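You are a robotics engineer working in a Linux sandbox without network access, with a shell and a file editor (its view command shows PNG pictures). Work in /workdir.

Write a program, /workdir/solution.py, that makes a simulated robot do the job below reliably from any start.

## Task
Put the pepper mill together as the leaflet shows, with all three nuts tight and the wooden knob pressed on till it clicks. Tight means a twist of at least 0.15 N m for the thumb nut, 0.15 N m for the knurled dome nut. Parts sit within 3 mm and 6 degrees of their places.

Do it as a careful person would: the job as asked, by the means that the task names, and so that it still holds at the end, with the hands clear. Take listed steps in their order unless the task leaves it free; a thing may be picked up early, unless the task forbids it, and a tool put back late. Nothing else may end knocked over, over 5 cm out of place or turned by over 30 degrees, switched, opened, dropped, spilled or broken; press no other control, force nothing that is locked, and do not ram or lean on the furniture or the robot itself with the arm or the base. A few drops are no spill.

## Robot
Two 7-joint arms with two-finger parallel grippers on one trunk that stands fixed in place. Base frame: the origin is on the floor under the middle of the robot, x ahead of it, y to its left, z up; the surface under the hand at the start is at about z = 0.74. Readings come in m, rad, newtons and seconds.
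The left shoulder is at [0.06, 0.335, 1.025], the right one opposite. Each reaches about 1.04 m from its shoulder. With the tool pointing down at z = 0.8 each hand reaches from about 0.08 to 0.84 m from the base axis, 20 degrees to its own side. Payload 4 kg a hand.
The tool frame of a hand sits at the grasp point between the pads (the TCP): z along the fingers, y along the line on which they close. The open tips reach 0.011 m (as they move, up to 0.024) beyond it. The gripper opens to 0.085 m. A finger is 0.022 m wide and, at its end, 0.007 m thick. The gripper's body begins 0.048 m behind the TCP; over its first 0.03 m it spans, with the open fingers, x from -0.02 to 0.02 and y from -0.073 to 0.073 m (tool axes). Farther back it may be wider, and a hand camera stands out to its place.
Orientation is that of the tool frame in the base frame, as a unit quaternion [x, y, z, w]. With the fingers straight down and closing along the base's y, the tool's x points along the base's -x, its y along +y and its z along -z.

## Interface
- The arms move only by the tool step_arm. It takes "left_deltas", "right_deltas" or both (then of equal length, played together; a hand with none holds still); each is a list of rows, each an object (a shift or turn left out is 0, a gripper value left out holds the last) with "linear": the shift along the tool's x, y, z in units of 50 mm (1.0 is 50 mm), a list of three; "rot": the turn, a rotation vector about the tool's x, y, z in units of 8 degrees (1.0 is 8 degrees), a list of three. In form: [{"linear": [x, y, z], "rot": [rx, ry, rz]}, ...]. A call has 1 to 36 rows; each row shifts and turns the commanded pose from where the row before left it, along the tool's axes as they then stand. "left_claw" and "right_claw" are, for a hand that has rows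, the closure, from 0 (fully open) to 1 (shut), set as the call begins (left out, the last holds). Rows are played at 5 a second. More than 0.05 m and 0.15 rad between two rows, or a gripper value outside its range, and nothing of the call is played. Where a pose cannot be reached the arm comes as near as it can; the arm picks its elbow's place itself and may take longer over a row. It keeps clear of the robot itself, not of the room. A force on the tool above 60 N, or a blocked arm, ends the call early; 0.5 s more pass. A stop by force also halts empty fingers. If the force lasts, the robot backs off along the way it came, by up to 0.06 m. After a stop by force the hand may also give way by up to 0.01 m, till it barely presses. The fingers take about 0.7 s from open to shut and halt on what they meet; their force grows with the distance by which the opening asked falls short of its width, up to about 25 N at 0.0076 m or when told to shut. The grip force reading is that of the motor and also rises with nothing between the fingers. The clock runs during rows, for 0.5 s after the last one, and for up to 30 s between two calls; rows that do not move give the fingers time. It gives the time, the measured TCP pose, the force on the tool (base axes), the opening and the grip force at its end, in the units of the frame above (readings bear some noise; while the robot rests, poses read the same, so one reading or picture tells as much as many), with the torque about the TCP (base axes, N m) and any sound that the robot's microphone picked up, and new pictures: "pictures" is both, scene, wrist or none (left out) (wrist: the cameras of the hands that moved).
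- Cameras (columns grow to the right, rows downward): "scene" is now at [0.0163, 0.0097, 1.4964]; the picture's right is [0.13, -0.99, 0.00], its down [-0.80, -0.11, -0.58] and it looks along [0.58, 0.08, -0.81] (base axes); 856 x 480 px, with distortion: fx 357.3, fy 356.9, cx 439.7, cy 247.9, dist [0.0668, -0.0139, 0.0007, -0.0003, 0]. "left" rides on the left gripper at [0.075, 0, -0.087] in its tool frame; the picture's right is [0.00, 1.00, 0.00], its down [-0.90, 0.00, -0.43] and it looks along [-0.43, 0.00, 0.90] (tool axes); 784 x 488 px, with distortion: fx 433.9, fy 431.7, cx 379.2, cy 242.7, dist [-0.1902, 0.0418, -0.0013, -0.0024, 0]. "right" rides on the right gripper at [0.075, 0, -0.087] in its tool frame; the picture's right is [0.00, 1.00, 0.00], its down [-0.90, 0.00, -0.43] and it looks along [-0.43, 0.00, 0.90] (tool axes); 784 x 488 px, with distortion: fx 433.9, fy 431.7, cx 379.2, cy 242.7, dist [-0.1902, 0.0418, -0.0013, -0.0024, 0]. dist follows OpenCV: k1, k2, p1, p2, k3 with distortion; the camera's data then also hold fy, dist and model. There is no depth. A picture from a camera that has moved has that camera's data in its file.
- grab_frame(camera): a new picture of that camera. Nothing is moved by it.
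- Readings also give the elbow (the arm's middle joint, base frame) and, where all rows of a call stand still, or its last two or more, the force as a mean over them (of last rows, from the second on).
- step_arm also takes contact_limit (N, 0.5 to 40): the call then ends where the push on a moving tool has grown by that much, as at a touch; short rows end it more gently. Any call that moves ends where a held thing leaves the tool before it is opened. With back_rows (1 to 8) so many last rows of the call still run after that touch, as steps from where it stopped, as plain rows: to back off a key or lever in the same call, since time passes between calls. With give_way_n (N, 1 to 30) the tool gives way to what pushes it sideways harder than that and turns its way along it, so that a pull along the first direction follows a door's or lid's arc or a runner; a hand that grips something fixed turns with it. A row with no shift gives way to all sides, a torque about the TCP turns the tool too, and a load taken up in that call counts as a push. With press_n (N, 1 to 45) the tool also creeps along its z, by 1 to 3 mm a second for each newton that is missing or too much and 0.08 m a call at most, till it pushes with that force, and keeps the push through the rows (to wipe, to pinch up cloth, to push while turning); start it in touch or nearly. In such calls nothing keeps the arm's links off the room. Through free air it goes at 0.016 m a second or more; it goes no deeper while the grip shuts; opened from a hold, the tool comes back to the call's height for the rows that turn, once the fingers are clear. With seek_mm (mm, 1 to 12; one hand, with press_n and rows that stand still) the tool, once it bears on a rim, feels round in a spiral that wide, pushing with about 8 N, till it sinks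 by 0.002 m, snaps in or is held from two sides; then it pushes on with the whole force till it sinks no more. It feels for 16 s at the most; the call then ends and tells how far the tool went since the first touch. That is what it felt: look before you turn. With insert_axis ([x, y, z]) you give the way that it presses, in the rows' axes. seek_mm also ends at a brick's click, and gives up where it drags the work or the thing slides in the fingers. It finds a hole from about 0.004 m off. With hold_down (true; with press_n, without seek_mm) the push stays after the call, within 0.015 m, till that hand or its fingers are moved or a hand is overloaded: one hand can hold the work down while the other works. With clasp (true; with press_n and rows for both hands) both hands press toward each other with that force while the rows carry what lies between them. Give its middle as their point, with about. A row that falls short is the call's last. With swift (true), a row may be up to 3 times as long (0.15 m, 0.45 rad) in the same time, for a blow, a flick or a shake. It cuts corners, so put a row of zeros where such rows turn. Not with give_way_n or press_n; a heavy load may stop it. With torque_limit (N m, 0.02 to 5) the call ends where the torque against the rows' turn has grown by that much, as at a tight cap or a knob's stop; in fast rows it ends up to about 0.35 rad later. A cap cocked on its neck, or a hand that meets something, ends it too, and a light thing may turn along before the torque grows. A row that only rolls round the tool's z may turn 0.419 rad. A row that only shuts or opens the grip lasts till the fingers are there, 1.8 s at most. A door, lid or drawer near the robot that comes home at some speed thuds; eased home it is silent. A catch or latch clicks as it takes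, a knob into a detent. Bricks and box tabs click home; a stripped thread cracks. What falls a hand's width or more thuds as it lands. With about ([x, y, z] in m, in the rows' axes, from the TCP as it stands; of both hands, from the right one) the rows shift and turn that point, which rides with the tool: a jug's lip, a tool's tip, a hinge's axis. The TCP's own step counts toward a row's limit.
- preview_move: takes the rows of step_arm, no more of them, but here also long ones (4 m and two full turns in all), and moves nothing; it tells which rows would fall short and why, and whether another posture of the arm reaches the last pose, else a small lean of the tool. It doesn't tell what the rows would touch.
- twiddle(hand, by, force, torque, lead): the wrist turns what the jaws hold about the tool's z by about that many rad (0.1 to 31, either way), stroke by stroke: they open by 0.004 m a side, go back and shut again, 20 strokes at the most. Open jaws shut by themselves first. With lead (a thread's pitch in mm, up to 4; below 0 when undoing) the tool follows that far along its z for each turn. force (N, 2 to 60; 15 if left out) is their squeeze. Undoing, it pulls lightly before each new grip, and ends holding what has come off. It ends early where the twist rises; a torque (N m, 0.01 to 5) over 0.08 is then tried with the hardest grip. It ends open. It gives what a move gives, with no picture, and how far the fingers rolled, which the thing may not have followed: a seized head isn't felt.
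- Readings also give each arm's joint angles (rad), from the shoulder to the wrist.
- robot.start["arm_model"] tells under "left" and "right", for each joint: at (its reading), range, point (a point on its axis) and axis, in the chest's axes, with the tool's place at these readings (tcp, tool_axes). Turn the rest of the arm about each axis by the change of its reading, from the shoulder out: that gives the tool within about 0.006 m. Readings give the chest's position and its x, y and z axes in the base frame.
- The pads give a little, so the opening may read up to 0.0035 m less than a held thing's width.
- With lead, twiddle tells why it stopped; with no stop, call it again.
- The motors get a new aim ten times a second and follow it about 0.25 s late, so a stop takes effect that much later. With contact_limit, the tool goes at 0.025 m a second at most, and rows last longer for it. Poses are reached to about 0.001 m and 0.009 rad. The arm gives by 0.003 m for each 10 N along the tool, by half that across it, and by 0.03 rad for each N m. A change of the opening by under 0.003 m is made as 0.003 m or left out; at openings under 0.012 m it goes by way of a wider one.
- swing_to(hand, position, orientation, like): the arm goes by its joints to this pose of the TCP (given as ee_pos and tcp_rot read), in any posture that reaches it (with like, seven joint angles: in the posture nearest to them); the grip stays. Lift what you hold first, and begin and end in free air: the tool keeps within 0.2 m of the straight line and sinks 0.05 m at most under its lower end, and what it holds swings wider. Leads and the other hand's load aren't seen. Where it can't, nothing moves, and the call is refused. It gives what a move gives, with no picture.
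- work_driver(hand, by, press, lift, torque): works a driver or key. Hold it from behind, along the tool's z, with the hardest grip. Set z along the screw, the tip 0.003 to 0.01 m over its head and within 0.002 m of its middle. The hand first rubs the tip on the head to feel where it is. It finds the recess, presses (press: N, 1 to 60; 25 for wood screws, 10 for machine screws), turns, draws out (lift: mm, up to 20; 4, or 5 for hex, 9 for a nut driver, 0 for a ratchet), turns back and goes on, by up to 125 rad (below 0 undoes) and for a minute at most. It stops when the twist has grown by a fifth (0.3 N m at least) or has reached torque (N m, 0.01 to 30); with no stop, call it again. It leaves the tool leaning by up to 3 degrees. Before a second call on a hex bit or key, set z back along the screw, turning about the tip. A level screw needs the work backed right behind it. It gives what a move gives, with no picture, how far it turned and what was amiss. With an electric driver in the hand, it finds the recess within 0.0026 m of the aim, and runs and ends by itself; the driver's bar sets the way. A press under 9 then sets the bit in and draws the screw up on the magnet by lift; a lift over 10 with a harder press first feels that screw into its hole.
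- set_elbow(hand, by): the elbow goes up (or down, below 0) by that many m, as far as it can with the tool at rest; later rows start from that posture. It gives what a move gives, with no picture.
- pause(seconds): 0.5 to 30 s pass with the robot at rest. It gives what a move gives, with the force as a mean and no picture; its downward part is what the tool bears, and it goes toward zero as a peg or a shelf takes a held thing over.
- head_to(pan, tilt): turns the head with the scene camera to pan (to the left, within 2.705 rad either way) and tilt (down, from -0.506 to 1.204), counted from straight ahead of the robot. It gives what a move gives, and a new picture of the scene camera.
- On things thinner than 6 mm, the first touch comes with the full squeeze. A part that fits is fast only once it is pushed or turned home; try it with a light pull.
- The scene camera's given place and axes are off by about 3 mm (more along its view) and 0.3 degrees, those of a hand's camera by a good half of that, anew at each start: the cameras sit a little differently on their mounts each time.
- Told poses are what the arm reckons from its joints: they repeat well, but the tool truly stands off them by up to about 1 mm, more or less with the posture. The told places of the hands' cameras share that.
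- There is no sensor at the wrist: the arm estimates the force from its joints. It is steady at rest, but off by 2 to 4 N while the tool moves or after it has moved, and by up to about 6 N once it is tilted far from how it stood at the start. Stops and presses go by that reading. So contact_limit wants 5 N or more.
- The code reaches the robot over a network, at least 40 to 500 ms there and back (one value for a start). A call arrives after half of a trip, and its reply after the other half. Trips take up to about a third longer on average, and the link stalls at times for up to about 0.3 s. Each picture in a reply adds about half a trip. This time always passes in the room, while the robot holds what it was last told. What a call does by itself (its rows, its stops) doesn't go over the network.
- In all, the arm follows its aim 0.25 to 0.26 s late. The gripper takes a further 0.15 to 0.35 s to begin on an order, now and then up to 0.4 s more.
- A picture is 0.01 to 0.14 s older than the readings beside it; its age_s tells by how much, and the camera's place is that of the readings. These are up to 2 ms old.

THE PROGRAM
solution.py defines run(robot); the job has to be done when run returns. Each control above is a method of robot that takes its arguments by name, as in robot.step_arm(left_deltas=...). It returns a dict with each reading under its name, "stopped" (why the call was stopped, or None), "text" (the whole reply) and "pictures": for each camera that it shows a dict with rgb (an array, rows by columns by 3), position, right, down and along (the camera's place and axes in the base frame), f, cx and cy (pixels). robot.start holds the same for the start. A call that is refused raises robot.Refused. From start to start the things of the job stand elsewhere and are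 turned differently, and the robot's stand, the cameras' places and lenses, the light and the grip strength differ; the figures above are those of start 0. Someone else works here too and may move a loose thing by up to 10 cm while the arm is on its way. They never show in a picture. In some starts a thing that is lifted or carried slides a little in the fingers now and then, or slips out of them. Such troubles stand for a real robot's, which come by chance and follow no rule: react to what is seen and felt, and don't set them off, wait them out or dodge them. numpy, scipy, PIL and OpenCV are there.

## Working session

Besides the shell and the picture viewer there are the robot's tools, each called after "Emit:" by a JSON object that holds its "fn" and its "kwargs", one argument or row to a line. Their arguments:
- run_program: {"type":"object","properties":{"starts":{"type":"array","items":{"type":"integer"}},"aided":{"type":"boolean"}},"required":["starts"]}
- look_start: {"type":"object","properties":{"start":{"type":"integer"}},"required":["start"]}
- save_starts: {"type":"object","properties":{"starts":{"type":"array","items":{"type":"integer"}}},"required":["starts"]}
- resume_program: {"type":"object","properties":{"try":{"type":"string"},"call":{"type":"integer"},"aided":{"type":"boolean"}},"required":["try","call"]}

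Start 0 reads:
time: 0.0
left_ee_pos: [0.4372, 0.142, 1.103]
left_tcp_rot: [0.0, 1.0, 0.0, 0.0]
left_force: [0.0, 0.0, 0.0]
left_moment: [0.0, 0.0, 0.0]
left_finger_gap: 0.0853
left_gripper_force: 0.1
left_joint angles: [0.03, 0.316, -0.618, 1.358, 0.182, 1.524, 2.512]
left_elbow: [0.1872, 0.3327, 1.4258]
right_ee_pos: [0.4389, -0.1357, 1.1065]
right_tcp_rot: [-0.001, 1.0, 0.0, 0.0]
right_force: [0.0, 0.0, 0.0]
right_moment: [0.0, 0.0, 0.0]
right_finger_gap: 0.0853
right_gripper_force: 0.1
right_joint angles: [0.089, 0.316, -0.552, 1.333, 0.164, 1.536, 2.519]
right_elbow: [0.188, -0.325, 1.426]
chest position: [-0.0002, -0.0, 1.0248]
chest axes: [[1.0, 0.0004, 0.0], [-0.0004, 1.0, 0.0], [0.0, 0.0, 1.0]]
head pan, tilt: [0.133, 0.946]
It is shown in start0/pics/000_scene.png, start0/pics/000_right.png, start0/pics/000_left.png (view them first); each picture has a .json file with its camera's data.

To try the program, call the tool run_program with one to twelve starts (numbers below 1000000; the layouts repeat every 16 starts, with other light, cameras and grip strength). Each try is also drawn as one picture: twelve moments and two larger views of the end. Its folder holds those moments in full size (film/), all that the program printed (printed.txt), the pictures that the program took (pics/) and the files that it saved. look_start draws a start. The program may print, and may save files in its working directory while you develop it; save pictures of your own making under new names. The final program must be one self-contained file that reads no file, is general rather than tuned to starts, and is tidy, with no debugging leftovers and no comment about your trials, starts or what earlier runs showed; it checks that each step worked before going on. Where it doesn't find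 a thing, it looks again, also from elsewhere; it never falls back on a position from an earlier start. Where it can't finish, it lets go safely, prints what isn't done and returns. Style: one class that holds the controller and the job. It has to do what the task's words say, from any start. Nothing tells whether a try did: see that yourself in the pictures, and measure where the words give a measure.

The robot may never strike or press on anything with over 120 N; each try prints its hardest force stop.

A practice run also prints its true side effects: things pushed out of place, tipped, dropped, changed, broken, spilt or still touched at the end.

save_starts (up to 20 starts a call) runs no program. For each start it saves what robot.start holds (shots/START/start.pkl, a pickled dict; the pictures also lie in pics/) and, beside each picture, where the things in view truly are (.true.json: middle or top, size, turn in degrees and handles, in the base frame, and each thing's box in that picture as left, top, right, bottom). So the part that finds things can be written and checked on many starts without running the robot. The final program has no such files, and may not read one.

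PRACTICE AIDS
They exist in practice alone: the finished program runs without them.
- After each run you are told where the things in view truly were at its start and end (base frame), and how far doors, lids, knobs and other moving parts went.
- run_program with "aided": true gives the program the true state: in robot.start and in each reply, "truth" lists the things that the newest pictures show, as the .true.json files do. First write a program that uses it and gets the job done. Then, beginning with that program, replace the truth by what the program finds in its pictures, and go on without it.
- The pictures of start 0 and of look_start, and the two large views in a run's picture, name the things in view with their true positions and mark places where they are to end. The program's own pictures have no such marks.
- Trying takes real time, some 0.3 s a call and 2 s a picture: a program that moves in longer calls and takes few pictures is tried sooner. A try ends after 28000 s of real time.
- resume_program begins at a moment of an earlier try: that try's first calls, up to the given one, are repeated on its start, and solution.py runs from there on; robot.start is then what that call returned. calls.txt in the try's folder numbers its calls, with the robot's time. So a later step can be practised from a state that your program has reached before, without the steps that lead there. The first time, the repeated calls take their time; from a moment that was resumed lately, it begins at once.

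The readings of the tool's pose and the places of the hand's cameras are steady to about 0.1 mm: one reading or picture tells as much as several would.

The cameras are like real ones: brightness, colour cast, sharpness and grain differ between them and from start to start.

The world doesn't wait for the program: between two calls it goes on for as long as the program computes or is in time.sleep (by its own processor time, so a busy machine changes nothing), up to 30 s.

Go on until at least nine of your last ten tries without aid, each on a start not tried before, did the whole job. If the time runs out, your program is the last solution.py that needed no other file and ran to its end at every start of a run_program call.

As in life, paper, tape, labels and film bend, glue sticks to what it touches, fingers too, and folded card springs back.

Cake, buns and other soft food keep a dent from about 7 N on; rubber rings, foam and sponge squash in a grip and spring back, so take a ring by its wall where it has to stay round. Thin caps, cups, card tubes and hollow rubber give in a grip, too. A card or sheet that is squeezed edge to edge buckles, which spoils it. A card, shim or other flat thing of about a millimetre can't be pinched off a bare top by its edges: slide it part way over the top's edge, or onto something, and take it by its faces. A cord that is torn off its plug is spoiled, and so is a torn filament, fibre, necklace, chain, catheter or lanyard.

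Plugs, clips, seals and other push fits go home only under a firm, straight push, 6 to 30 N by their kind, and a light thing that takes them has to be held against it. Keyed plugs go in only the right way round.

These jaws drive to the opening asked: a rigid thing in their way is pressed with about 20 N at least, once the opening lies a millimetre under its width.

```bash
cd /workdir; ls -laR . | head -50; cat start0/pics/*.json; nproc; free -g; python3 -V; pip list 2>/dev/null
```

```text
.:
total 16
drwxr-xr-x  4 agent agent 4096 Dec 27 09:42 .
drwxr-xr-x 22 root  root  4096 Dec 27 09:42 ..
drwxr-xr-x  2 agent agent 4096 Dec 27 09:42 pics
drwxr-xr-x  3 agent agent 4096 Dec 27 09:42 start0

./pics:
total 8
drwxr-xr-x 2 agent agent 4096 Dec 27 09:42 .
drwxr-xr-x 4 agent agent 4096 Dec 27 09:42 ..

./start0:
total 12
drwxr-xr-x 3 agent agent 4096 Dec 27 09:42 .
drwxr-xr-x 4 agent agent 4096 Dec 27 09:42 ..
drwxr-xr-x 2 agent agent 4096 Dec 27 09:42 pics

./start0/pics:
total 1808
drwxr-xr-x 2 agent agent   4096 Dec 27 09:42 .
drwxr-xr-x 3 agent agent   4096 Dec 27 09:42 ..
-rw-r--r-- 1 agent agent    275 Jan  1  1970 000_left.json
-rw-r--r-- 1 agent agent 597323 Jan  1  1970 000_left.png
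-rw-r--r-- 1 agent agent    275 Jan  1  1970 000_right.json
-rw-r--r-- 1 agent agent 584866 Jan  1  1970 000_right.png
-rw-r--r-- 1 agent agent    276 Jan  1  1970 000_scene.json
-rw-r--r-- 1 agent agent 643860 Jan  1  1970 000_scene.png
{"position": [0.3618, 0.1422, 1.189], "right": [-0.0001, 1.0, -0.001], "down": [0.9028, 0.0004, 0.4302], "along": [0.4302, -0.0008, -0.9028], "f": 433.9, "cx": 379.2, "cy": 242.7, "fy": 431.7, "dist": [-0.1902, 0.0418, -0.0013, -0.0024, 0], "model": "radial", "age_s": 0.027}{"position": [0.3636, -0.1351, 1.1941], "right": [-0.0023, 1.0, -0.0003], "down": [0.903, 0.0023, 0.4299], "along": [0.4299, 0.0007, -0.903], "f": 433.9, "cx": 379.2, "cy": 242.7, "fy": 431.7, "dist": [-0.1902, 0.0418, -0.0013, -0.0024, 0], "model": "radial", "age_s": 0.017}{"position": [0.0163, 0.0097, 1.4964], "right": [0.1332, -0.9911, 0.0], "down": [-0.8041, -0.1081, -0.5846], "along": [0.5794, 0.0779, -0.8113], "f": 357.3, "cx": 439.7, "cy": 247.9, "fy": 356.9, "dist": [0.0668, -0.0139, 0.0007, -0.0003, 0], "model": "radial", "age_s": 0.04}2
               total        used        free      shared  buff/cache   available
Mem:               3           0           3           0           0           3
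Swap:              0           0           0
Python 3.13.15
```

View /workdir/start0/pics/000_scene.png

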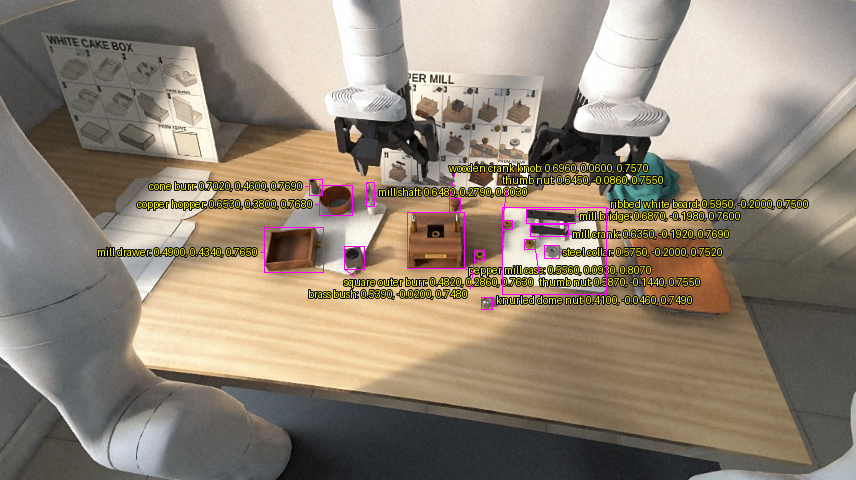

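View /workdir/start0/pics/000_right.png

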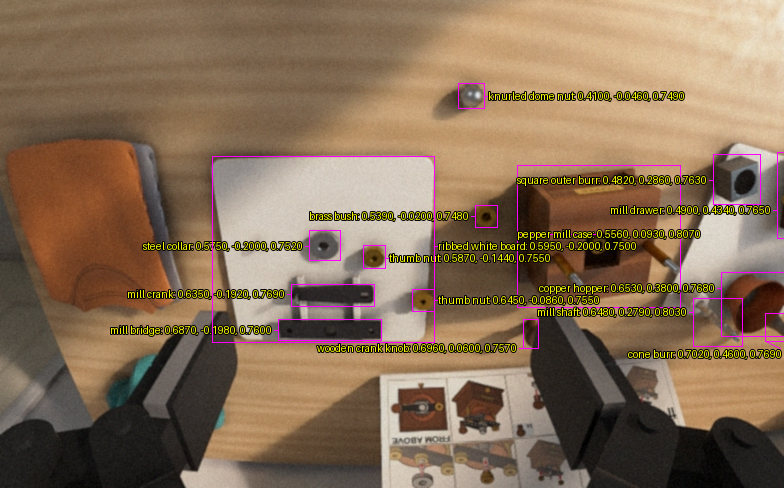

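View /workdir/start0/pics/000_left.png

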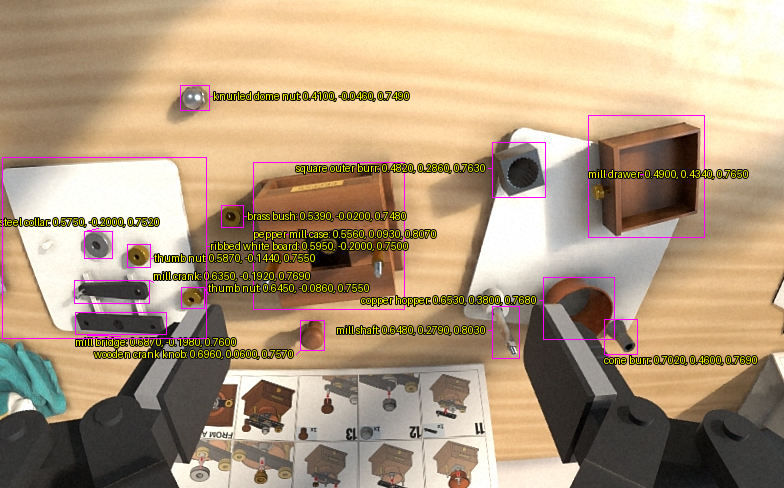

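Emit:
{"fn": "save_starts", "kwargs": {
  "starts": [0,1,2,3,4,5,6,7,8,9,10,11,12,13,14,15]
}}

```text
shots/0: start.pkl, pics/000_scene.true.json, pics/000_right.true.json, pics/000_left.true.json
shots/1: start.pkl, pics/000_scene.true.json, pics/000_right.true.json, pics/000_left.true.json
shots/2: start.pkl, pics/000_scene.true.json, pics/000_right.true.json, pics/000_left.true.json
shots/3: start.pkl, pics/000_scene.true.json, pics/000_right.true.json, pics/000_left.true.json
shots/4: start.pkl, pics/000_scene.true.json, pics/000_right.true.json, pics/000_left.true.json
shots/5: start.pkl, pics/000_scene.true.json, pics/000_right.true.json, pics/000_left.true.json
shots/6: start.pkl, pics/000_scene.true.json, pics/000_right.true.json, pics/000_left.true.json
shots/7: start.pkl, pics/000_scene.true.json, pics/000_right.true.json, pics/000_left.true.json
shots/8: start.pkl, pics/000_scene.true.json, pics/000_right.true.json, pics/000_left.true.json
shots/9: start.pkl, pics/000_scene.true.json, pics/000_right.true.json, pics/000_left.true.json
shots/10: start.pkl, pics/000_scene.true.json, pics/000_right.true.json, pics/000_left.true.json
shots/11: start.pkl, pics/000_scene.true.json, pics/000_right.true.json, pics/000_left.true.json
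shots/12: start.pkl, pics/000_scene.true.json, pics/000_right.true.json, pics/000_left.true.json
shots/13: start.pkl, pics/000_scene.true.json, pics/000_right.true.json, pics/000_left.true.json
shots/14: start.pkl, pics/000_scene.true.json, pics/000_right.true.json, pics/000_left.true.json
shots/15: start.pkl, pics/000_scene.true.json, pics/000_right.true.json, pics/000_left.true.json
```

```bash
cd /workdir; ls -la shots/0 shots/0/pics; cat shots/0/pics/000_scene.true.json; echo; python3 -c "
import pickle
d=pickle.load(open('shots/0/start.pkl','rb'))
for k,v in d.items():
    if k=='pictures':
        for c,p in v.items(): print(c,{a:(b if a!='rgb' else b.shape) for a,b in p.items()})
    else: print(k,':',v)
"; python3 -c "
import numpy, scipy, cv2, PIL; print(numpy.__version__, scipy.__version__, cv2.__version__, PIL.__version__)"; python3 -c "import matplotlib"; python3 -c "import torch"; python3 -c "import sklearn"; which gcc g++ cc
```

```text
shots/0:
total 3464
drwxr-xr-x  3 agent agent    4096 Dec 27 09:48 .
drwxr-xr-x 18 agent agent    4096 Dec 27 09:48 ..
drwxr-xr-x  2 agent agent    4096 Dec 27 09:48 pics
-rw-r--r--  1 agent agent 3533234 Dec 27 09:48 start.pkl

shots/0/pics:
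total 1844
drwxr-xr-x 2 agent agent   4096 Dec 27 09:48 .
drwxr-xr-x 3 agent agent   4096 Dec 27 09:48 ..
-rw-r--r-- 1 agent agent    275 Jan  1  1970 000_left.json
-rw-r--r-- 1 agent agent 604029 Jan  1  1970 000_left.png
-rw-r--r-- 1 agent agent   2613 Jan  1  1970 000_left.true.json
-rw-r--r-- 1 agent agent    275 Jan  1  1970 000_right.json
-rw-r--r-- 1 agent agent 595910 Jan  1  1970 000_right.png
-rw-r--r-- 1 agent agent   2618 Jan  1  1970 000_right.true.json
-rw-r--r-- 1 agent agent    276 Jan  1  1970 000_scene.json
-rw-r--r-- 1 agent agent 650549 Jan  1  1970 000_scene.png
-rw-r--r-- 1 agent agent   2619 Jan  1  1970 000_scene.true.json
{"time_s": 0.0, "things": [{"name": "pepper mill case", "centre": [0.556, 0.093, 0.807], "size": [0.14, 0.13, 0.135], "yaw": -82.0, "tilt": 0, "foot_top_z": [0.74, 0.875], "box": [407, 212, 464, 268]}, {"name": "mill drawer", "centre": [0.49, 0.434, 0.765], "size": [0.102, 0.125, 0.034], "yaw": 15.0, "tilt": 0, "foot_top_z": [0.748, 0.782], "box": [264, 227, 323, 272]}, {"name": "square outer burr", "centre": [0.482, 0.286, 0.763], "size": [0.04, 0.04, 0.03], "yaw": 20.0, "tilt": 0, "foot_top_z": [0.748, 0.778], "box": [344, 246, 364, 269]}, {"name": "mill shaft", "centre": [0.648, 0.279, 0.803], "size": [0.01, 0.01, 0.109], "yaw": -99.0, "tilt": 0, "foot_top_z": [0.748, 0.857], "box": [366, 182, 374, 206]}, {"name": "cone burr", "centre": [0.702, 0.46, 0.769], "size": [0.028, 0.026, 0.042], "yaw": 162.0, "tilt": 0, "foot_top_z": [0.748, 0.79], "box": [309, 179, 322, 195]}, {"name": "copper hopper", "centre": [0.653, 0.38, 0.768], "size": [0.085, 0.083, 0.04], "yaw": -99.0, "tilt": 0, "foot_top_z": [0.748, 0.788], "box": [319, 185, 352, 215]}, {"name": "mill bridge", "centre": [0.687, -0.198, 0.76], "size": [0.126, 0.024, 0.008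], "yaw": -90.0, "tilt": 0, "foot_top_z": [0.756, 0.764], "box": [526, 209, 575, 223]}, {"name": "brass bush", "centre": [0.539, -0.02, 0.748], "size": [0.023, 0.022, 0.017], "yaw": 118.0, "tilt": 0, "foot_top_z": [0.74, 0.757], "box": [474, 250, 484, 260]}, {"name": "steel collar", "centre": [0.575, -0.2, 0.752], "size": [0.034, 0.032, 0.008], "yaw": -90.0, "tilt": 0, "foot_top_z": [0.748, 0.756], "box": [544, 245, 559, 258]}, {"name": "mill crank", "centre": [0.635, -0.192, 0.769], "size": [0.097, 0.022, 0.026], "yaw": -90.0, "tilt": 0, "foot_top_z": [0.756, 0.782], "box": [530, 224, 568, 236]}, {"name": "thumb nut", "centre": [0.645, -0.086, 0.755], "size": [0.025, 0.025, 0.014], "yaw": -44.0, "tilt": 0, "foot_top_z": [0.748, 0.762], "box": [502, 220, 512, 229]}, {"name": "thumb nut", "centre": [0.587, -0.144, 0.755], "size": [0.025, 0.025, 0.014], "yaw": 100.0, "tilt": 0, "foot_top_z": [0.748, 0.762], "box": [524, 239, 535, 249]}, {"name": "knurled dome nut", "centre": [0.41, -0.046, 0.749], "size": [0.025, 0.025, 0.019], "yaw": -45.0, "tilt": 0, "foot_top_z": [0.74, 0.759], "box": [481, 297, 492, 309]}, {"name": "wooden crank knob", "centre": [0.696, 0.06, 0.757], "size": [0.03, 0.03, 0.034], "yaw": -33.0, "tilt": 0, "foot_top_z": [0.74, 0.774], "box": [449, 198, 460, 212]}, {"name": "ribbed white board", "centre": [0.595, -0.2, 0.75], "size": [0.24, 0.24, 0.02], "yaw": -90.0, "tilt": 0, "foot_top_z": [0.74, 0.76], "box": [502, 207, 606, 294]}]}
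stopped : None
text : time: 0.0
left_ee_pos: [0.4372, 0.142, 1.103]
left_tcp_rot: [0.0, 1.0, 0.0, 0.0]
left_force: [0.0, 0.0, 0.0]
left_moment: [0.0, 0.0, 0.0]
left_finger_gap: 0.0853
left_gripper_force: 0.1
left_joint angles: [0.03, 0.316, -0.618, 1.358, 0.182, 1.524, 2.512]
left_elbow: [0.1872, 0.3327, 1.4258]
right_ee_pos: [0.4389, -0.1357, 1.1065]
right_tcp_rot: [-0.001, 1.0, 0.0, 0.0]
right_force: [0.0, 0.0, 0.0]
right_moment: [0.0, 0.0, 0.0]
right_finger_gap: 0.0853
right_gripper_force: 0.1
right_joint angles: [0.089, 0.316, -0.552, 1.333, 0.164, 1.536, 2.519]
right_elbow: [0.188, -0.325, 1.426]
chest position: [-0.0002, -0.0, 1.0248]
chest axes: [[1.0, 0.0004, 0.0], [-0.0004, 1.0, 0.0], [0.0, 0.0, 1.0]]
head pan, tilt: [0.133, 0.946]
time : 0.0
left_ee_pos : [0.4372, 0.142, 1.103]
left_tcp_rot : [0.0, 1.0, 0.0, 0.0]
left_force : [0.0, 0.0, 0.0]
left_moment : [0.0, 0.0, 0.0]
left_finger_gap : 0.0853
left_gripper_force : 0.1
left_joint angles : [0.03, 0.316, -0.618, 1.358, 0.182, 1.524, 2.512]
left_elbow : [0.1872, 0.3327, 1.4258]
right_ee_pos : [0.4389, -0.1357, 1.1065]
right_tcp_rot : [-0.001, 1.0, 0.0, 0.0]
right_force : [0.0, 0.0, 0.0]
right_moment : [0.0, 0.0, 0.0]
right_finger_gap : 0.0853
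right_gripper_force : 0.1
right_joint angles : [0.089, 0.316, -0.552, 1.333, 0.164, 1.536, 2.519]
right_elbow : [0.188, -0.325, 1.426]
chest position : [-0.0002, -0.0, 1.0248]
chest axes : [[1.0, 0.0004, 0.0], [-0.0004, 1.0, 0.0], [0.0, 0.0, 1.0]]
head pan, tilt : [0.133, 0.946]
scene {'position': array([0.0163, 0.0097, 1.4964]), 'right': array([ 0.1332, -0.9911,  0.    ]), 'down': array([-0.8041, -0.1081, -0.5846]), 'along': array([ 0.5794,  0.0779, -0.8113]), 'f': 357.3, 'cx': 439.7, 'cy': 247.9, 'fy': 356.9, 'dist': array([ 0.0668, -0.0139,  0.0007, -0.0003,  0.    ]), 'model': 'radial', 'age_s': 0.04, 'rgb': (480, 856, 3)}
right {'position': array([ 0.3636, -0.1351,  1.1941]), 'right': array([-2.3e-03,  1.0e+00, -3.0e-04]), 'down': array([0.903 , 0.0023, 0.4299]), 'along': array([ 4.299e-01,  7.000e-04, -9.030e-01]), 'f': 433.9, 'cx': 379.2, 'cy': 242.7, 'fy': 431.7, 'dist': array([-0.1902,  0.0418, -0.0013, -0.0024,  0.    ]), 'model': 'radial', 'age_s': 0.017, 'rgb': (488, 784, 3)}
left {'position': array([0.3618, 0.1422, 1.189 ]), 'right': array([-1.e-04,  1.e+00, -1.e-03]), 'down': array([9.028e-01, 4.000e-04, 4.302e-01]), 'along': array([ 4.302e-01, -8.000e-04, -9.028e-01]), 'f': 433.9, 'cx': 379.2, 'cy': 242.7, 'fy': 431.7, 'dist': array([-0.1902,  0.0418, -0.0013, -0.0024,  0.    ]), 'model': 'radial', 'age_s': 0.027, 'rgb': (488, 784, 3)}
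arm_model : {'left': {'at': [0.0288, 0.31625, -0.6182, 1.35734, 0.18151, 1.5235, 2.51083], 'range': [[-3.05433, 3.05433], [-2.19911, 2.19911], [-3.05433, 3.05433], [0.03491, 2.53073], [-3.05433, 3.05433], [-2.04204, 2.04204], [-3.05433, 3.05433]], 'point': [[0.06, 0.33, -0.1284], [0.0602, 0.3354, 0.0], [0.1257, 0.3399, 0.1999], [0.1875, 0.3329, 0.401], [0.3518, 0.2048, 0.3925], [0.4371, 0.1422, 0.3876], [0.4372, 0.142, 0.2202]], 'axis': [[0.0, 0.0, -1.0], [0.0289, 0.9996, 0.0], [0.3109, -0.009, 0.9504], [0.5741, 0.7987, -0.1802], [0.8062, -0.5899, -0.0464], [0.5905, 0.807, 0.0001], [0.0007, -0.0004, -1.0]], 'slides': [False, False, False, False, False, False, False], 'tcp': [0.4373, 0.1419, 0.0781], 'tool_axes': [[-1.0, 0.0009, -0.0007], [0.0009, 1.0, -0.0004], [0.0007, -0.0004, -1.0]]}, 'right': {'at': [0.08954, 0.31625, -0.551, 1.33343, 0.16371, 1.53624, 2.51921], 'range': [[-3.05433, 3.05433], [-2.19911, 2.19911], [-3.05433, 3.05433], [0.03491, 2.53073], [-3.05433, 3.05433], [-2.04204, 2.04204], [-3.05433, 3.05433]], 'point': [[0.06, -0.33, -0.1284], [0.0605, -0.3354, 0.0], [0.1262, -0.3359, 0.1999], [0.1878, -0.3249, 0.4009], [0.3532, -0.1981, 0.3949], [0.439, -0.1361, 0.3912], [0.439, -0.1359, 0.2238]], 'axis': [[0.0, 0.0, 1.0], [-0.0894, 0.996, 0.0], [-0.3098, -0.0278, -0.9504], [-0.5718, 0.8041, 0.1629], [-0.8112, -0.5838, 0.0341], [-0.5841, 0.8117, 0.0001], [-0.0003, -0.0003, 1.0]], 'slides': [False, False, False, False, False, False, False], 'tcp': [0.439, -0.1359, 0.0817], 'tool_axes': [[-1.0, -0.0014, -0.0003], [-0.0014, 1.0, 0.0003], [0.0003, 0.0003, -1.0]]}}
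2.3.5 1.16.1 4.12.0 12.3.0Traceback (most recent call last):
  File "<string>", line 1, in <module>
    import matplotlib
ModuleNotFoundError: No module named 'matplotlib'
Traceback (most recent call last):
  File "<string>", line 1, in <module>
    import torch
ModuleNotFoundError: No module named 'torch'
Traceback (most recent call last):
  File "<string>", line 1, in <module>
    import sklearn
ModuleNotFoundError: No module named 'sklearn'
which: no gcc in (/usr/local/sbin:/usr/local/bin:/usr/sbin:/usr/bin:/sbin:/bin)
which: no g++ in (/usr/local/sbin:/usr/local/bin:/usr/sbin:/usr/bin:/sbin:/bin)
which: no cc in (/usr/local/sbin:/usr/local/bin:/usr/sbin:/usr/bin:/sbin:/bin)
```

```bash
cd /workdir; python3 -c "
import json,glob
from PIL import Image
for s in range(16):
    th={}
    for c in ['scene','left','right']:
        d=json.load(open(f'shots/{s}/pics/000_{c}.true.json'))
        for t in d['things']:
            th[(t['name'],tuple(t['centre']))]=t
    print('---',s)
    for k,t in sorted(th.items()): print('  ',t['name'],t['centre'],t['size'],t['yaw'],t['tilt'],t['foot_top_z'])
" | head -100
python3 -c "
from PIL import Image
for k in range(4):
    im=Image.new('RGB',(856*2,960))
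    for i in range(4):
        im.paste(Image.open(f'/workdir/shots/{k*4+i}/pics/000_scene.png'),((i%2)*856,(i//2)*480))
    im.save(f'/tmp/m{k}.png')
"
```

```text
--- 0
   brass bush [0.539, -0.02, 0.748] [0.023, 0.022, 0.017] 118.0 0 [0.74, 0.757]
   cone burr [0.702, 0.46, 0.769] [0.028, 0.026, 0.042] 162.0 0 [0.748, 0.79]
   copper hopper [0.653, 0.38, 0.768] [0.085, 0.083, 0.04] -99.0 0 [0.748, 0.788]
   knurled dome nut [0.41, -0.046, 0.749] [0.025, 0.025, 0.019] -45.0 0 [0.74, 0.759]
   mill bridge [0.687, -0.198, 0.76] [0.126, 0.024, 0.008] -90.0 0 [0.756, 0.764]
   mill crank [0.635, -0.192, 0.769] [0.097, 0.022, 0.026] -90.0 0 [0.756, 0.782]
   mill drawer [0.49, 0.434, 0.765] [0.102, 0.125, 0.034] 15.0 0 [0.748, 0.782]
   mill shaft [0.648, 0.279, 0.803] [0.01, 0.01, 0.109] -99.0 0 [0.748, 0.857]
   pepper mill case [0.556, 0.093, 0.807] [0.14, 0.13, 0.135] -82.0 0 [0.74, 0.875]
   ribbed white board [0.595, -0.2, 0.75] [0.24, 0.24, 0.02] -90.0 0 [0.74, 0.76]
   square outer burr [0.482, 0.286, 0.763] [0.04, 0.04, 0.03] 20.0 0 [0.748, 0.778]
   steel collar [0.575, -0.2, 0.752] [0.034, 0.032, 0.008] -90.0 0 [0.748, 0.756]
   thumb nut [0.587, -0.144, 0.755] [0.025, 0.025, 0.014] 100.0 0 [0.748, 0.762]
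   thumb nut [0.645, -0.086, 0.755] [0.025, 0.025, 0.014] -44.0 0 [0.748, 0.762]
   wooden crank knob [0.696, 0.06, 0.757] [0.03, 0.03, 0.034] -33.0 0 [0.74, 0.774]
--- 1
   brass bush [0.644, -0.175, 0.748] [0.023, 0.022, 0.017] -133.0 0 [0.74, 0.757]
   cone burr [0.327, 0.122, 0.761] [0.028, 0.026, 0.042] -122.0 0 [0.74, 0.782]
   copper hopper [0.717, 0.345, 0.766] [0.085, 0.083, 0.04] 169.0 12 [0.735, 0.798]
   knurled dome nut [0.752, -0.381, 0.749] [0.025, 0.025, 0.019] 103.0 0 [0.74, 0.759]
   large white board [0.595, 0.25, 0.759] [0.24, 0.24, 0.038] -90.0 0 [0.74, 0.778]
   mill bridge [0.687, -0.348, 0.76] [0.126, 0.024, 0.008] -90.0 0 [0.756, 0.764]
   mill crank [0.635, -0.342, 0.769] [0.097, 0.022, 0.026] -90.0 0 [0.756, 0.782]
   mill drawer [0.48, 0.335, 0.765] [0.102, 0.125, 0.034] -20.0 0 [0.748, 0.782]
   mill shaft [0.68, 0.16, 0.803] [0.01, 0.01, 0.109] -90.0 0 [0.748, 0.857]
   pepper mill case [0.557, -0.027, 0.807] [0.14, 0.13, 0.135] -66.0 0 [0.74, 0.875]
   ribbed white board [0.595, -0.35, 0.75] [0.24, 0.24, 0.02] -90.0 0 [0.74, 0.76]
   square outer burr [0.506, 0.124, 0.762] [0.04, 0.04, 0.03] 54.0 17 [0.739, 0.784]
   steel collar [0.575, -0.35, 0.752] [0.034, 0.032, 0.008] -90.0 0 [0.748, 0.756]
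   thumb nut [0.396, -0.2, 0.747] [0.025, 0.025, 0.014] -70.0 0 [0.74, 0.754]
   thumb nut [0.536, -0.263, 0.755] [0.025, 0.025, 0.014] 33.0 0 [0.748, 0.762]
   wooden crank knob [0.484, -0.415, 0.765] [0.03, 0.03, 0.034] -130.0 0 [0.748, 0.782]
--- 2
   brass bush [0.638, -0.209, 0.756] [0.023, 0.022, 0.017] 123.0 0 [0.748, 0.765]
   cone burr [0.638, 0.316, 0.769] [0.028, 0.026, 0.042] -61.0 0 [0.748, 0.79]
   copper hopper [0.864, 0.29, 0.76] [0.085, 0.083, 0.04] -5.0 0 [0.74, 0.78]
   knurled dome nut [0.615, -0.418, 0.757] [0.025, 0.025, 0.019] 90.0 0 [0.748, 0.767]
   large white board [0.592, 0.322, 0.759] [0.24, 0.24, 0.038] -90.0 0 [0.74, 0.778]
   mill bridge [0.687, -0.298, 0.76] [0.126, 0.024, 0.008] -90.0 0 [0.756, 0.764]
   mill crank [0.635, -0.292, 0.769] [0.097, 0.022, 0.026] -90.0 0 [0.756, 0.782]
   mill drawer [0.523, 0.461, 0.763] [0.102, 0.125, 0.034] -169.0 6 [0.738, 0.788]
   mill shaft [0.677, 0.232, 0.803] [0.01, 0.01, 0.109] -90.0 0 [0.748, 0.857]
   pepper mill case [0.576, 0.025, 0.807] [0.14, 0.13, 0.135] -85.0 0 [0.74, 0.875]
   ribbed white board [0.595, -0.3, 0.75] [0.24, 0.24, 0.02] -90.0 0 [0.74, 0.76]
   square outer burr [0.464, 0.15, 0.755] [0.04, 0.04, 0.03] -147.0 0 [0.74, 0.77]
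   steel collar [0.575, -0.3, 0.752] [0.034, 0.032, 0.008] -90.0 0 [0.748, 0.756]
   thumb nut [0.358, -0.26, 0.747] [0.025, 0.025, 0.014] -21.0 0 [0.74, 0.754]
   thumb nut [0.526, -0.412, 0.755] [0.025, 0.025, 0.014] -146.0 0 [0.748, 0.762]
   wooden crank knob [0.567, -0.218, 0.765] [0.03, 0.03, 0.034] 100.0 0 [0.748, 0.782]
--- 3
   brass bush [0.637, -0.132, 0.748] [0.023, 0.022, 0.017] -147.0 0 [0.74, 0.757]
   cone burr [0.649, 0.156, 0.761] [0.028, 0.026, 0.042] 89.0 0 [0.74, 0.782]
   copper hopper [0.643, 0.446, 0.768] [0.085, 0.083, 0.04] 2.0 0 [0.748, 0.788]
   folded orange t-shirt [0.555, -0.574, 0.771] [0.189, 0.229, 0.021] -89.0 0 [0.761, 0.782]
   knurled dome nut [0.587, -0.112, 0.749] [0.025, 0.025, 0.019] -156.0 0 [0.74, 0.759]
   mill bridge [0.687, -0.298, 0.76] [0.126, 0.024, 0.008] -90.0 0 [0.756, 0.764]
   mill crank [0.635, -0.292, 0.769] [0.097, 0.022, 0.026] -90.0 0 [0.756, 0.782]
   mill drawer [0.526, 0.377, 0.765] [0.102, 0.125, 0.034] -167.0 0 [0.748, 0.782]
   mill shaft [0.665, 0.271, 0.803] [0.01, 0.01, 0.109] -75.0 0 [0.748, 0.857]
   pepper mill case [0.535, 0.022, 0.807] [0.14, 0.13, 0.135] -102.0 0 [0.74, 0.875]
   ribbed white board [0.595, -0.3, 0.75] [0.24, 0.24, 0.02] -90.0 0 [0.74, 0.76]
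   square outer burr [0.57, 0.217, 0.763] [0.04, 0.04, 0.03] -48.0 0 [0.748, 0.778]
   steel collar [0.575, -0.3, 0.752] [0.034, 0.032, 0.008] -90.0 0 [0.748, 0.756]
   thumb nut [0.459, -0.117, 0.747] [0.025, 0.025, 0.014] 85.0 0 [0.74, 0.754]
   thumb nut [0.501, -0.373, 0.755] [0.025, 0.025, 0.014] 142.0 0 [0.748, 0.762]
   wooden crank knob [0.347, -0.105, 0.757] [0.03, 0.03, 0.034] 151.0 0 [0.74, 0.774]
--- 4
   brass bush [0.742, -0.222, 0.748] [0.023, 0.022, 0.017] 19.0 0 [0.74, 0.757]
   cone burr [0.614, 0.529, 0.769] [0.028, 0.026, 0.042] 161.0 0 [0.748, 0.79]
   copper hopper [0.79, 0.418, 0.76] [0.085, 0.083, 0.04] 35.0 0 [0.74, 0.78]
   folded orange t-shirt [0.555, -0.474, 0.771] [0.189, 0.229, 0.021] -89.0 0 [0.761, 0.782]
   knurled dome nut [0.497, -0.3, 0.757] [0.025, 0.025, 0.019] -125.0 0 [0.748, 0.767]
   mill bridge [0.687, -0.198, 0.76] [0.126, 0.024, 0.008] -90.0 0 [0.756, 0.764]
   mill crank [0.635, -0.192, 0.769] [0.097, 0.022, 0.026] -90.0 0 [0.756, 0.782]
   mill drawer [0.474, 0.458, 0.765] [0.102, 0.125, 0.034] 68.0 0 [0.748, 0.782]
   mill shaft [0.662, 0.327, 0.803] [0.01, 0.01, 0.109] -84.0 0 [0.748, 0.857]
   pepper mill case [0.571, 0.066, 0.807] [0.14, 0.13, 0.135] -89.0 0 [0.74, 0.875]
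   ribbed white board [0.595, -0.2, 0.75] [0.24, 0.24, 0.02] -90.0 0 [0.74, 0.76]
   square outer burr [0.446, 0.332, 0.761] [0.04, 0.04, 0.03] -167.0 19 [0.74, 0.782]
   steel collar [0.575, -0.2, 0.752] [0.034, 0.032, 0.008] -90.0 0 [0.748, 0.756]
   thumb nut [0.407, 0.187, 0.747] [0.025, 0.025, 0.014] 170.0 0 [0.74, 0.754]
   thumb nut [0.619, -0.288, 0.755] [0.025, 0.025, 0.014] 172.0 0 [0.748, 0.762]
   wooden crank knob [0.691, -0.314, 0.765] [0.03, 0.03, 0.034] 178.0 0 [0.748, 0.782]
--- 5
   brass bush [0.582, -0.279, 0.756] [0.023, 0.022, 0.017] 88.0 0 [0.748, 0.765]
   cone burr [0.509, 0.3, 0.765] [0.028, 0.026, 0.042] -69.0 21 [0.739, 0.79]
   copper hopper [0.699, 0.454, 0.768] [0.085, 0.083, 0.04] 169.0 0 [0.748, 0.788]
   folded orange t-shirt [0.605, -0.524, 0.771] [0.189, 0.229, 0.021] -89.0 0 [0.761, 0.782]
   knurled dome nut [0.648, -0.102, 0.749] [0.025, 0.025, 0.019] 180.0 0 [0.74, 0.759]
   mill bridge [0.737, -0.248, 0.76] [0.126, 0.024, 0.008] -90.0 0 [0.756, 0.764]
   mill crank [0.685, -0.242, 0.769] [0.097, 0.022, 0.026] -90.0 0 [0.756, 0.782]
   mill drawer [0.517, 0.418, 0.764] [0.102, 0.125, 0.034] -20.0 7 [0.739, 0.789]
   mill shaft [0.73, 0.26, 0.803] [0.01, 0.01, 0.109] -90.0 0 [0.748, 0.857]
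   pepper mill case [0.587, 0.022, 0.807] [0.14, 0.13, 0.135] -80.0 0 [0.74, 0.875]
   ribbed white board [0.645, -0.25, 0.75] [0.24, 0.24, 0.02] -90.0 0 [0.74, 0.76]
   square outer burr [0.453, 0.227, 0.755] [0.04, 0.04, 0.03] -41.0 0 [0.74, 0.77]
   steel collar [0.625, -0.25, 0.752] [0.034, 0.032, 0.008] -90.0 0 [0.748, 0.756]
   thumb nut [0.41, -0.026, 0.747] [0.025, 0.025, 0.014] 140.0 0 [0.74, 0.754]
   thumb nut [0.718, -0.002, 0.747] [0.025, 0.025, 0.014] 127.0 0 [0.74, 0.754]Traceback (most recent call last):
  File "<string>", line 11, in <module>
    for k,t in sorted(th.items()): print('  ',t['name'],t['centre'],t['size'],t['yaw'],t['tilt'],t['foot_top_z'])
                                   ~~~~~^^^^^^^^^^^^^^^^^^^^^^^^^^^^^^^^^^^^^^^^^^^^^^^^^^^^^^^^^^^^^^^^^^^^^^^^^
BrokenPipeError: [Errno 32] Broken pipe
```

View /tmp/m0.png

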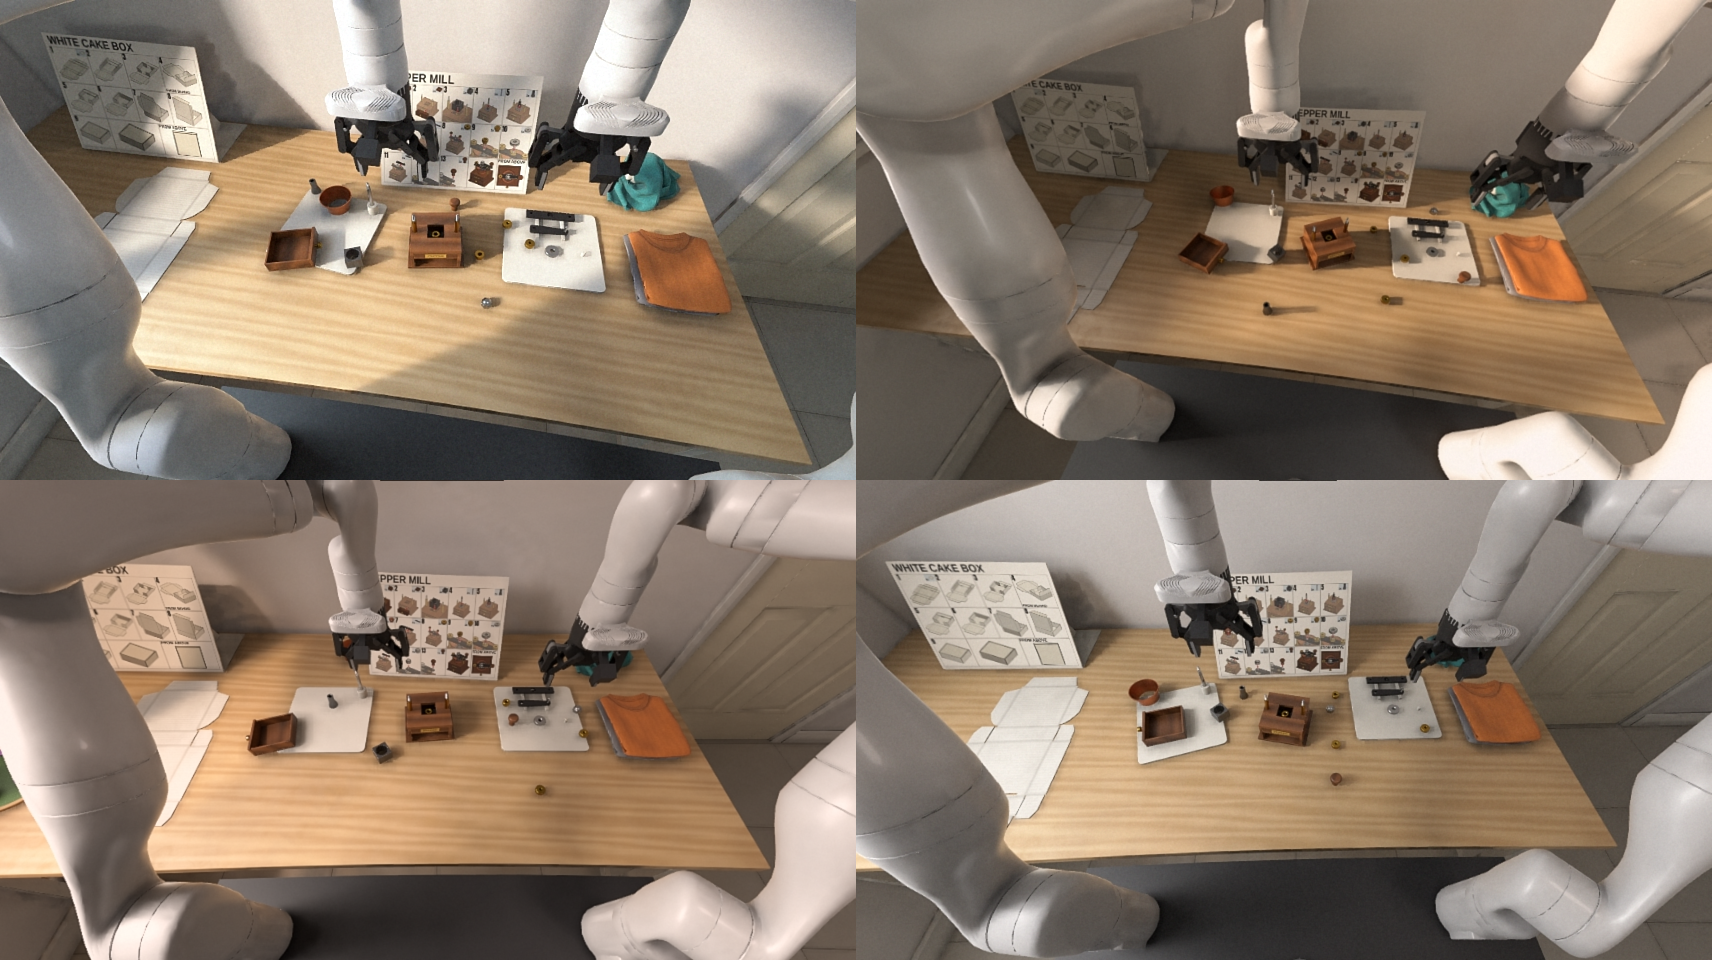

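```bash
cd /workdir; mkdir -p dev; cat > dev/truth.py <<'E'
import json
def load(s):
    th={}
    for c in ['scene','left','right']:
        d=json.load(open(f'/workdir/shots/{s}/pics/000_{c}.true.json'))
        for t in d['things']:
            th[(t['name'],tuple(t['centre']))]=t
    return list(th.values())
if __name__=='__main__':
    by={}
    for s in range(16):
        for t in load(s): by.setdefault(t['name'],[]).append((s,t))
    for n,l in by.items():
        print(n,l[0][1]['size'],{k for s,t in l for k in t}-{'name','centre','size','yaw','tilt','foot_top_z','box'})
        print('   ',' | '.join(f"{s}:{t['centre'][0]:.2f},{t['centre'][1]:.2f},{t['centre'][2]:.3f} y{t['yaw']:.0f}"+(f" T{t['tilt']}" if t['tilt'] else '') for s,t in l))
E
python3 dev/truth.py
```

```text
pepper mill case [0.14, 0.13, 0.135] set()
    0:0.56,0.09,0.807 y-82 | 1:0.56,-0.03,0.807 y-66 | 2:0.58,0.03,0.807 y-85 | 3:0.54,0.02,0.807 y-102 | 4:0.57,0.07,0.807 y-89 | 5:0.59,0.02,0.807 y-80 | 6:0.59,-0.07,0.807 y-87 | 7:0.58,0.02,0.807 y-57 | 8:0.67,0.06,0.807 y-90 | 9:0.58,0.02,0.807 y-92 | 10:0.58,0.12,0.807 y-90 | 11:0.61,-0.04,0.807 y-104 | 12:0.53,0.04,0.807 y-90 | 13:0.54,-0.03,0.807 y-104 | 14:0.52,0.11,0.807 y-81 | 15:0.58,0.07,0.807 y-93
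mill drawer [0.102, 0.125, 0.034] set()
    0:0.49,0.43,0.765 y15 | 1:0.48,0.34,0.765 y-20 | 2:0.52,0.46,0.763 y-169 T6 | 3:0.53,0.38,0.765 y-167 | 4:0.47,0.46,0.765 y68 | 5:0.52,0.42,0.764 y-20 T7 | 6:0.52,0.38,0.763 y-171 T7 | 7:0.45,0.41,0.763 y55 T4 | 8:0.63,0.37,0.765 y-87 | 9:0.65,0.45,0.765 y-99 T8 | 10:0.49,0.42,0.765 y114 T5 | 11:0.50,0.31,0.764 y-18 T6 | 12:0.35,0.31,0.757 y-171 | 13:0.45,0.36,0.765 y119 | 14:0.57,0.53,0.764 y-2 T6 | 15:0.53,0.47,0.765 y87
square outer burr [0.04, 0.04, 0.03] set()
    0:0.48,0.29,0.763 y20 | 1:0.51,0.12,0.762 y54 T17 | 2:0.46,0.15,0.755 y-147 | 3:0.57,0.22,0.763 y-48 | 4:0.45,0.33,0.761 y-167 T19 | 5:0.45,0.23,0.755 y-41 | 6:0.53,0.15,0.763 y-89 | 7:0.46,0.27,0.760 y-160 T14 | 8:0.77,0.49,0.755 y83 | 9:0.50,0.31,0.760 y-12 T16 | 10:0.68,0.35,0.763 y60 | 11:0.85,0.25,0.755 y44 | 12:0.45,0.31,0.763 y89 | 13:0.62,0.44,0.763 y-105 | 14:0.57,0.29,0.763 y-160 | 15:0.55,0.33,0.763 y57
mill shaft [0.01, 0.01, 0.109] set()
    0:0.65,0.28,0.803 y-99 | 1:0.68,0.16,0.803 y-90 | 2:0.68,0.23,0.803 y-90 | 3:0.67,0.27,0.803 y-75 | 4:0.66,0.33,0.803 y-84 | 5:0.73,0.26,0.803 y-90 | 6:0.71,0.17,0.803 y-82 | 7:0.68,0.26,0.803 y-90 | 8:0.77,0.23,0.803 y-87 | 9:0.72,0.24,0.803 y-93 | 10:0.69,0.31,0.803 y-97 | 11:0.71,0.15,0.803 y-91 | 12:0.63,0.22,0.803 y-105 | 13:0.66,0.26,0.803 y-87 | 14:0.68,0.31,0.803 y-90 | 15:0.70,0.29,0.803 y-88
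cone burr [0.028, 0.026, 0.042] set()
    0:0.70,0.46,0.769 y162 | 1:0.33,0.12,0.761 y-122 | 2:0.64,0.32,0.769 y-61 | 3:0.65,0.16,0.761 y89 | 4:0.61,0.53,0.769 y161 | 5:0.51,0.30,0.765 y-69 T21 | 6:0.66,0.29,0.769 y92 | 7:0.69,0.21,0.764 y118 T21 | 8:0.60,0.26,0.769 y130 | 9:0.50,0.17,0.761 y-28 | 10:0.67,0.26,0.765 y51 T21 | 11:0.64,0.19,0.769 y-85 | 12:0.47,0.21,0.764 y-15 T20 | 13:0.60,0.23,0.769 y-137 | 14:0.41,0.32,0.761 y-158 | 15:0.71,0.21,0.761 y-111
copper hopper [0.085, 0.083, 0.04] set()
    0:0.65,0.38,0.768 y-99 | 1:0.72,0.34,0.766 y169 T12 | 2:0.86,0.29,0.760 y-5 | 3:0.64,0.45,0.768 y2 | 4:0.79,0.42,0.760 y35 | 5:0.70,0.45,0.768 y169 | 6:0.81,0.29,0.760 y91 | 7:0.68,0.39,0.768 y-151 | 8:0.77,0.40,0.768 y-140 | 9:0.71,0.34,0.768 y-93 | 10:0.80,0.43,0.760 y113 | 11:0.66,0.33,0.768 y-129 | 12:0.70,0.32,0.766 y126 T11 | 13:0.38,0.19,0.760 y-127 | 14:0.77,0.45,0.760 y88 | 15:0.89,0.38,0.760 y143
mill bridge [0.126, 0.024, 0.008] set()
    0:0.69,-0.20,0.760 y-90 | 1:0.69,-0.35,0.760 y-90 | 2:0.69,-0.30,0.760 y-90 | 3:0.69,-0.30,0.760 y-90 | 4:0.69,-0.20,0.760 y-90 | 5:0.74,-0.25,0.760 y-90 | 6:0.74,-0.35,0.760 y-90 | 7:0.69,-0.25,0.760 y-90 | 8:0.79,-0.25,0.760 y-90 | 9:0.73,-0.31,0.760 y-93 | 10:0.74,-0.20,0.760 y-90 | 11:0.74,-0.35,0.760 y-90 | 12:0.69,-0.30,0.760 y-90 | 13:0.69,-0.30,0.760 y-90 | 14:0.67,-0.20,0.760 y-87 | 15:0.74,-0.25,0.760 y-90
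brass bush [0.023, 0.022, 0.017] set()
    0:0.54,-0.02,0.748 y118 | 1:0.64,-0.17,0.748 y-133 | 2:0.64,-0.21,0.756 y123 | 3:0.64,-0.13,0.748 y-147 | 4:0.74,-0.22,0.748 y19 | 5:0.58,-0.28,0.756 y88 | 6:0.74,-0.19,0.748 y163 | 7:0.61,-0.33,0.756 y46 | 8:0.55,-0.27,0.748 y168 | 9:0.56,-0.30,0.756 y127 | 10:0.67,-0.27,0.756 y-26 | 11:0.51,-0.16,0.748 y-161 | 12:0.66,-0.07,0.748 y33 | 13:0.38,-0.42,0.748 y-23 | 14:0.56,-0.08,0.750 y-7 T66 | 15:0.61,-0.19,0.756 y54
steel collar [0.034, 0.032, 0.008] set()
    0:0.57,-0.20,0.752 y-90 | 1:0.57,-0.35,0.752 y-90 | 2:0.57,-0.30,0.752 y-90 | 3:0.57,-0.30,0.752 y-90 | 4:0.57,-0.20,0.752 y-90 | 5:0.62,-0.25,0.752 y-90 | 6:0.62,-0.35,0.752 y-90 | 7:0.57,-0.25,0.752 y-90 | 8:0.68,-0.25,0.752 y-90 | 9:0.62,-0.30,0.752 y-93 | 10:0.62,-0.20,0.752 y-90 | 11:0.62,-0.35,0.752 y-90 | 12:0.57,-0.30,0.752 y-90 | 13:0.57,-0.30,0.752 y-90 | 14:0.56,-0.21,0.752 y-87 | 15:0.62,-0.25,0.752 y-90
mill crank [0.097, 0.022, 0.026] set()
    0:0.64,-0.19,0.769 y-90 | 1:0.64,-0.34,0.769 y-90 | 2:0.64,-0.29,0.769 y-90 | 3:0.64,-0.29,0.769 y-90 | 4:0.64,-0.19,0.769 y-90 | 5:0.69,-0.24,0.769 y-90 | 6:0.69,-0.34,0.769 y-90 | 7:0.64,-0.24,0.769 y-90 | 8:0.73,-0.24,0.769 y-90 | 9:0.68,-0.30,0.769 y-93 | 10:0.69,-0.19,0.769 y-90 | 11:0.69,-0.34,0.769 y-90 | 12:0.64,-0.29,0.769 y-90 | 13:0.64,-0.29,0.769 y-90 | 14:0.62,-0.20,0.769 y-87 | 15:0.69,-0.24,0.769 y-90
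thumb nut [0.025, 0.025, 0.014] set()
    0:0.65,-0.09,0.755 y-44 | 0:0.59,-0.14,0.755 y100 | 1:0.40,-0.20,0.747 y-70 | 1:0.54,-0.26,0.755 y33 | 2:0.53,-0.41,0.755 y-146 | 2:0.36,-0.26,0.747 y-21 | 3:0.46,-0.12,0.747 y85 | 3:0.50,-0.37,0.755 y142 | 4:0.41,0.19,0.747 y170 | 4:0.62,-0.29,0.755 y172 | 5:0.41,-0.03,0.747 y140 | 5:0.72,-0.00,0.747 y127 | 6:0.81,-0.32,0.747 y-6 | 6:0.63,-0.27,0.755 y162 | 7:0.51,-0.32,0.755 y16 | 7:0.36,-0.26,0.747 y25 | 8:0.62,-0.32,0.755 y-15 | 8:0.76,-0.09,0.747 y150 | 9:0.71,-0.07,0.747 y61 | 9:0.62,-0.10,0.747 y131 | 10:0.81,-0.15,0.747 y-151 | 10:0.69,-0.03,0.747 y139 | 11:0.42,0.01,0.747 y162 | 11:0.42,-0.08,0.747 y86 | 12:0.53,-0.35,0.755 y36 | 12:0.64,-0.43,0.751 y-6 T50 | 13:0.48,-0.36,0.755 y-53 | 13:0.48,-0.21,0.755 y-145 | 14:0.64,0.18,0.747 y-29 | 14:0.53,-0.33,0.755 y146 | 15:0.58,-0.07,0.747 y108 | 15:0.71,-0.16,0.755 y-73
knurled dome nut [0.025, 0.025, 0.019] set()
    0:0.41,-0.05,0.749 y-45 | 1:0.75,-0.38,0.749 y103 | 2:0.61,-0.42,0.757 y90 | 3:0.59,-0.11,0.749 y-156 | 4:0.50,-0.30,0.757 y-125 | 5:0.65,-0.10,0.749 y180 | 6:0.52,-0.17,0.749 y-137 | 7:0.54,-0.37,0.757 y21 | 8:0.45,-0.23,0.749 y144 | 9:0.55,-0.43,0.754 y-97 T24 | 10:0.66,-0.10,0.757 y13 | 11:0.58,-0.33,0.757 y166 | 12:0.67,-0.17,0.755 y60 T35 | 13:0.76,-0.32,0.749 y41 | 14:0.50,-0.04,0.749 y-17 | 15:0.64,-0.38,0.754 y-155 T28
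wooden crank knob [0.03, 0.03, 0.034] set()
    0:0.70,0.06,0.757 y-33 | 1:0.48,-0.41,0.765 y-130 | 2:0.57,-0.22,0.765 y100 | 3:0.35,-0.10,0.757 y151 | 4:0.69,-0.31,0.765 y178 | 5:0.60,-0.10,0.757 y75 | 6:0.50,-0.23,0.757 y-48 | 7:0.41,-0.03,0.757 y22 | 8:0.48,-0.37,0.757 y33 | 9:0.74,-0.41,0.765 y92 | 10:0.50,-0.00,0.757 y-11 | 11:0.54,-0.21,0.752 y31 T76 | 12:0.46,-0.37,0.752 y-119 T76 | 13:0.56,-0.38,0.765 y25 | 14:0.47,-0.25,0.765 y-116 | 15:0.80,-0.25,0.757 y172
ribbed white board [0.24, 0.24, 0.02] set()
    0:0.59,-0.20,0.750 y-90 | 1:0.59,-0.35,0.750 y-90 | 2:0.59,-0.30,0.750 y-90 | 3:0.59,-0.30,0.750 y-90 | 4:0.59,-0.20,0.750 y-90 | 5:0.65,-0.25,0.750 y-90 | 6:0.65,-0.35,0.750 y-90 | 7:0.59,-0.25,0.750 y-90 | 8:0.69,-0.25,0.750 y-90 | 9:0.64,-0.30,0.750 y-93 | 10:0.65,-0.20,0.750 y-90 | 11:0.65,-0.35,0.750 y-90 | 12:0.59,-0.30,0.750 y-90 | 13:0.59,-0.30,0.750 y-90 | 14:0.58,-0.21,0.750 y-87 | 15:0.65,-0.25,0.750 y-90
large white board [0.24, 0.24, 0.038] set()
    1:0.59,0.25,0.759 y-90 | 2:0.59,0.32,0.759 y-90 | 6:0.62,0.25,0.759 y-82 | 7:0.59,0.35,0.759 y-90 | 8:0.68,0.32,0.759 y-87 | 12:0.57,0.33,0.759 y-105 | 13:0.57,0.34,0.759 y-87 | 14:0.59,0.40,0.759 y-90
folded orange t-shirt [0.189, 0.229, 0.021] set()
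    3:0.56,-0.57,0.771 y-89 | 4:0.56,-0.47,0.771 y-89 | 5:0.60,-0.52,0.771 y-89 | 9:0.60,-0.57,0.771 y-89 | 11:0.60,-0.62,0.771 y-89 | 15:0.60,-0.52,0.771 y-89
```

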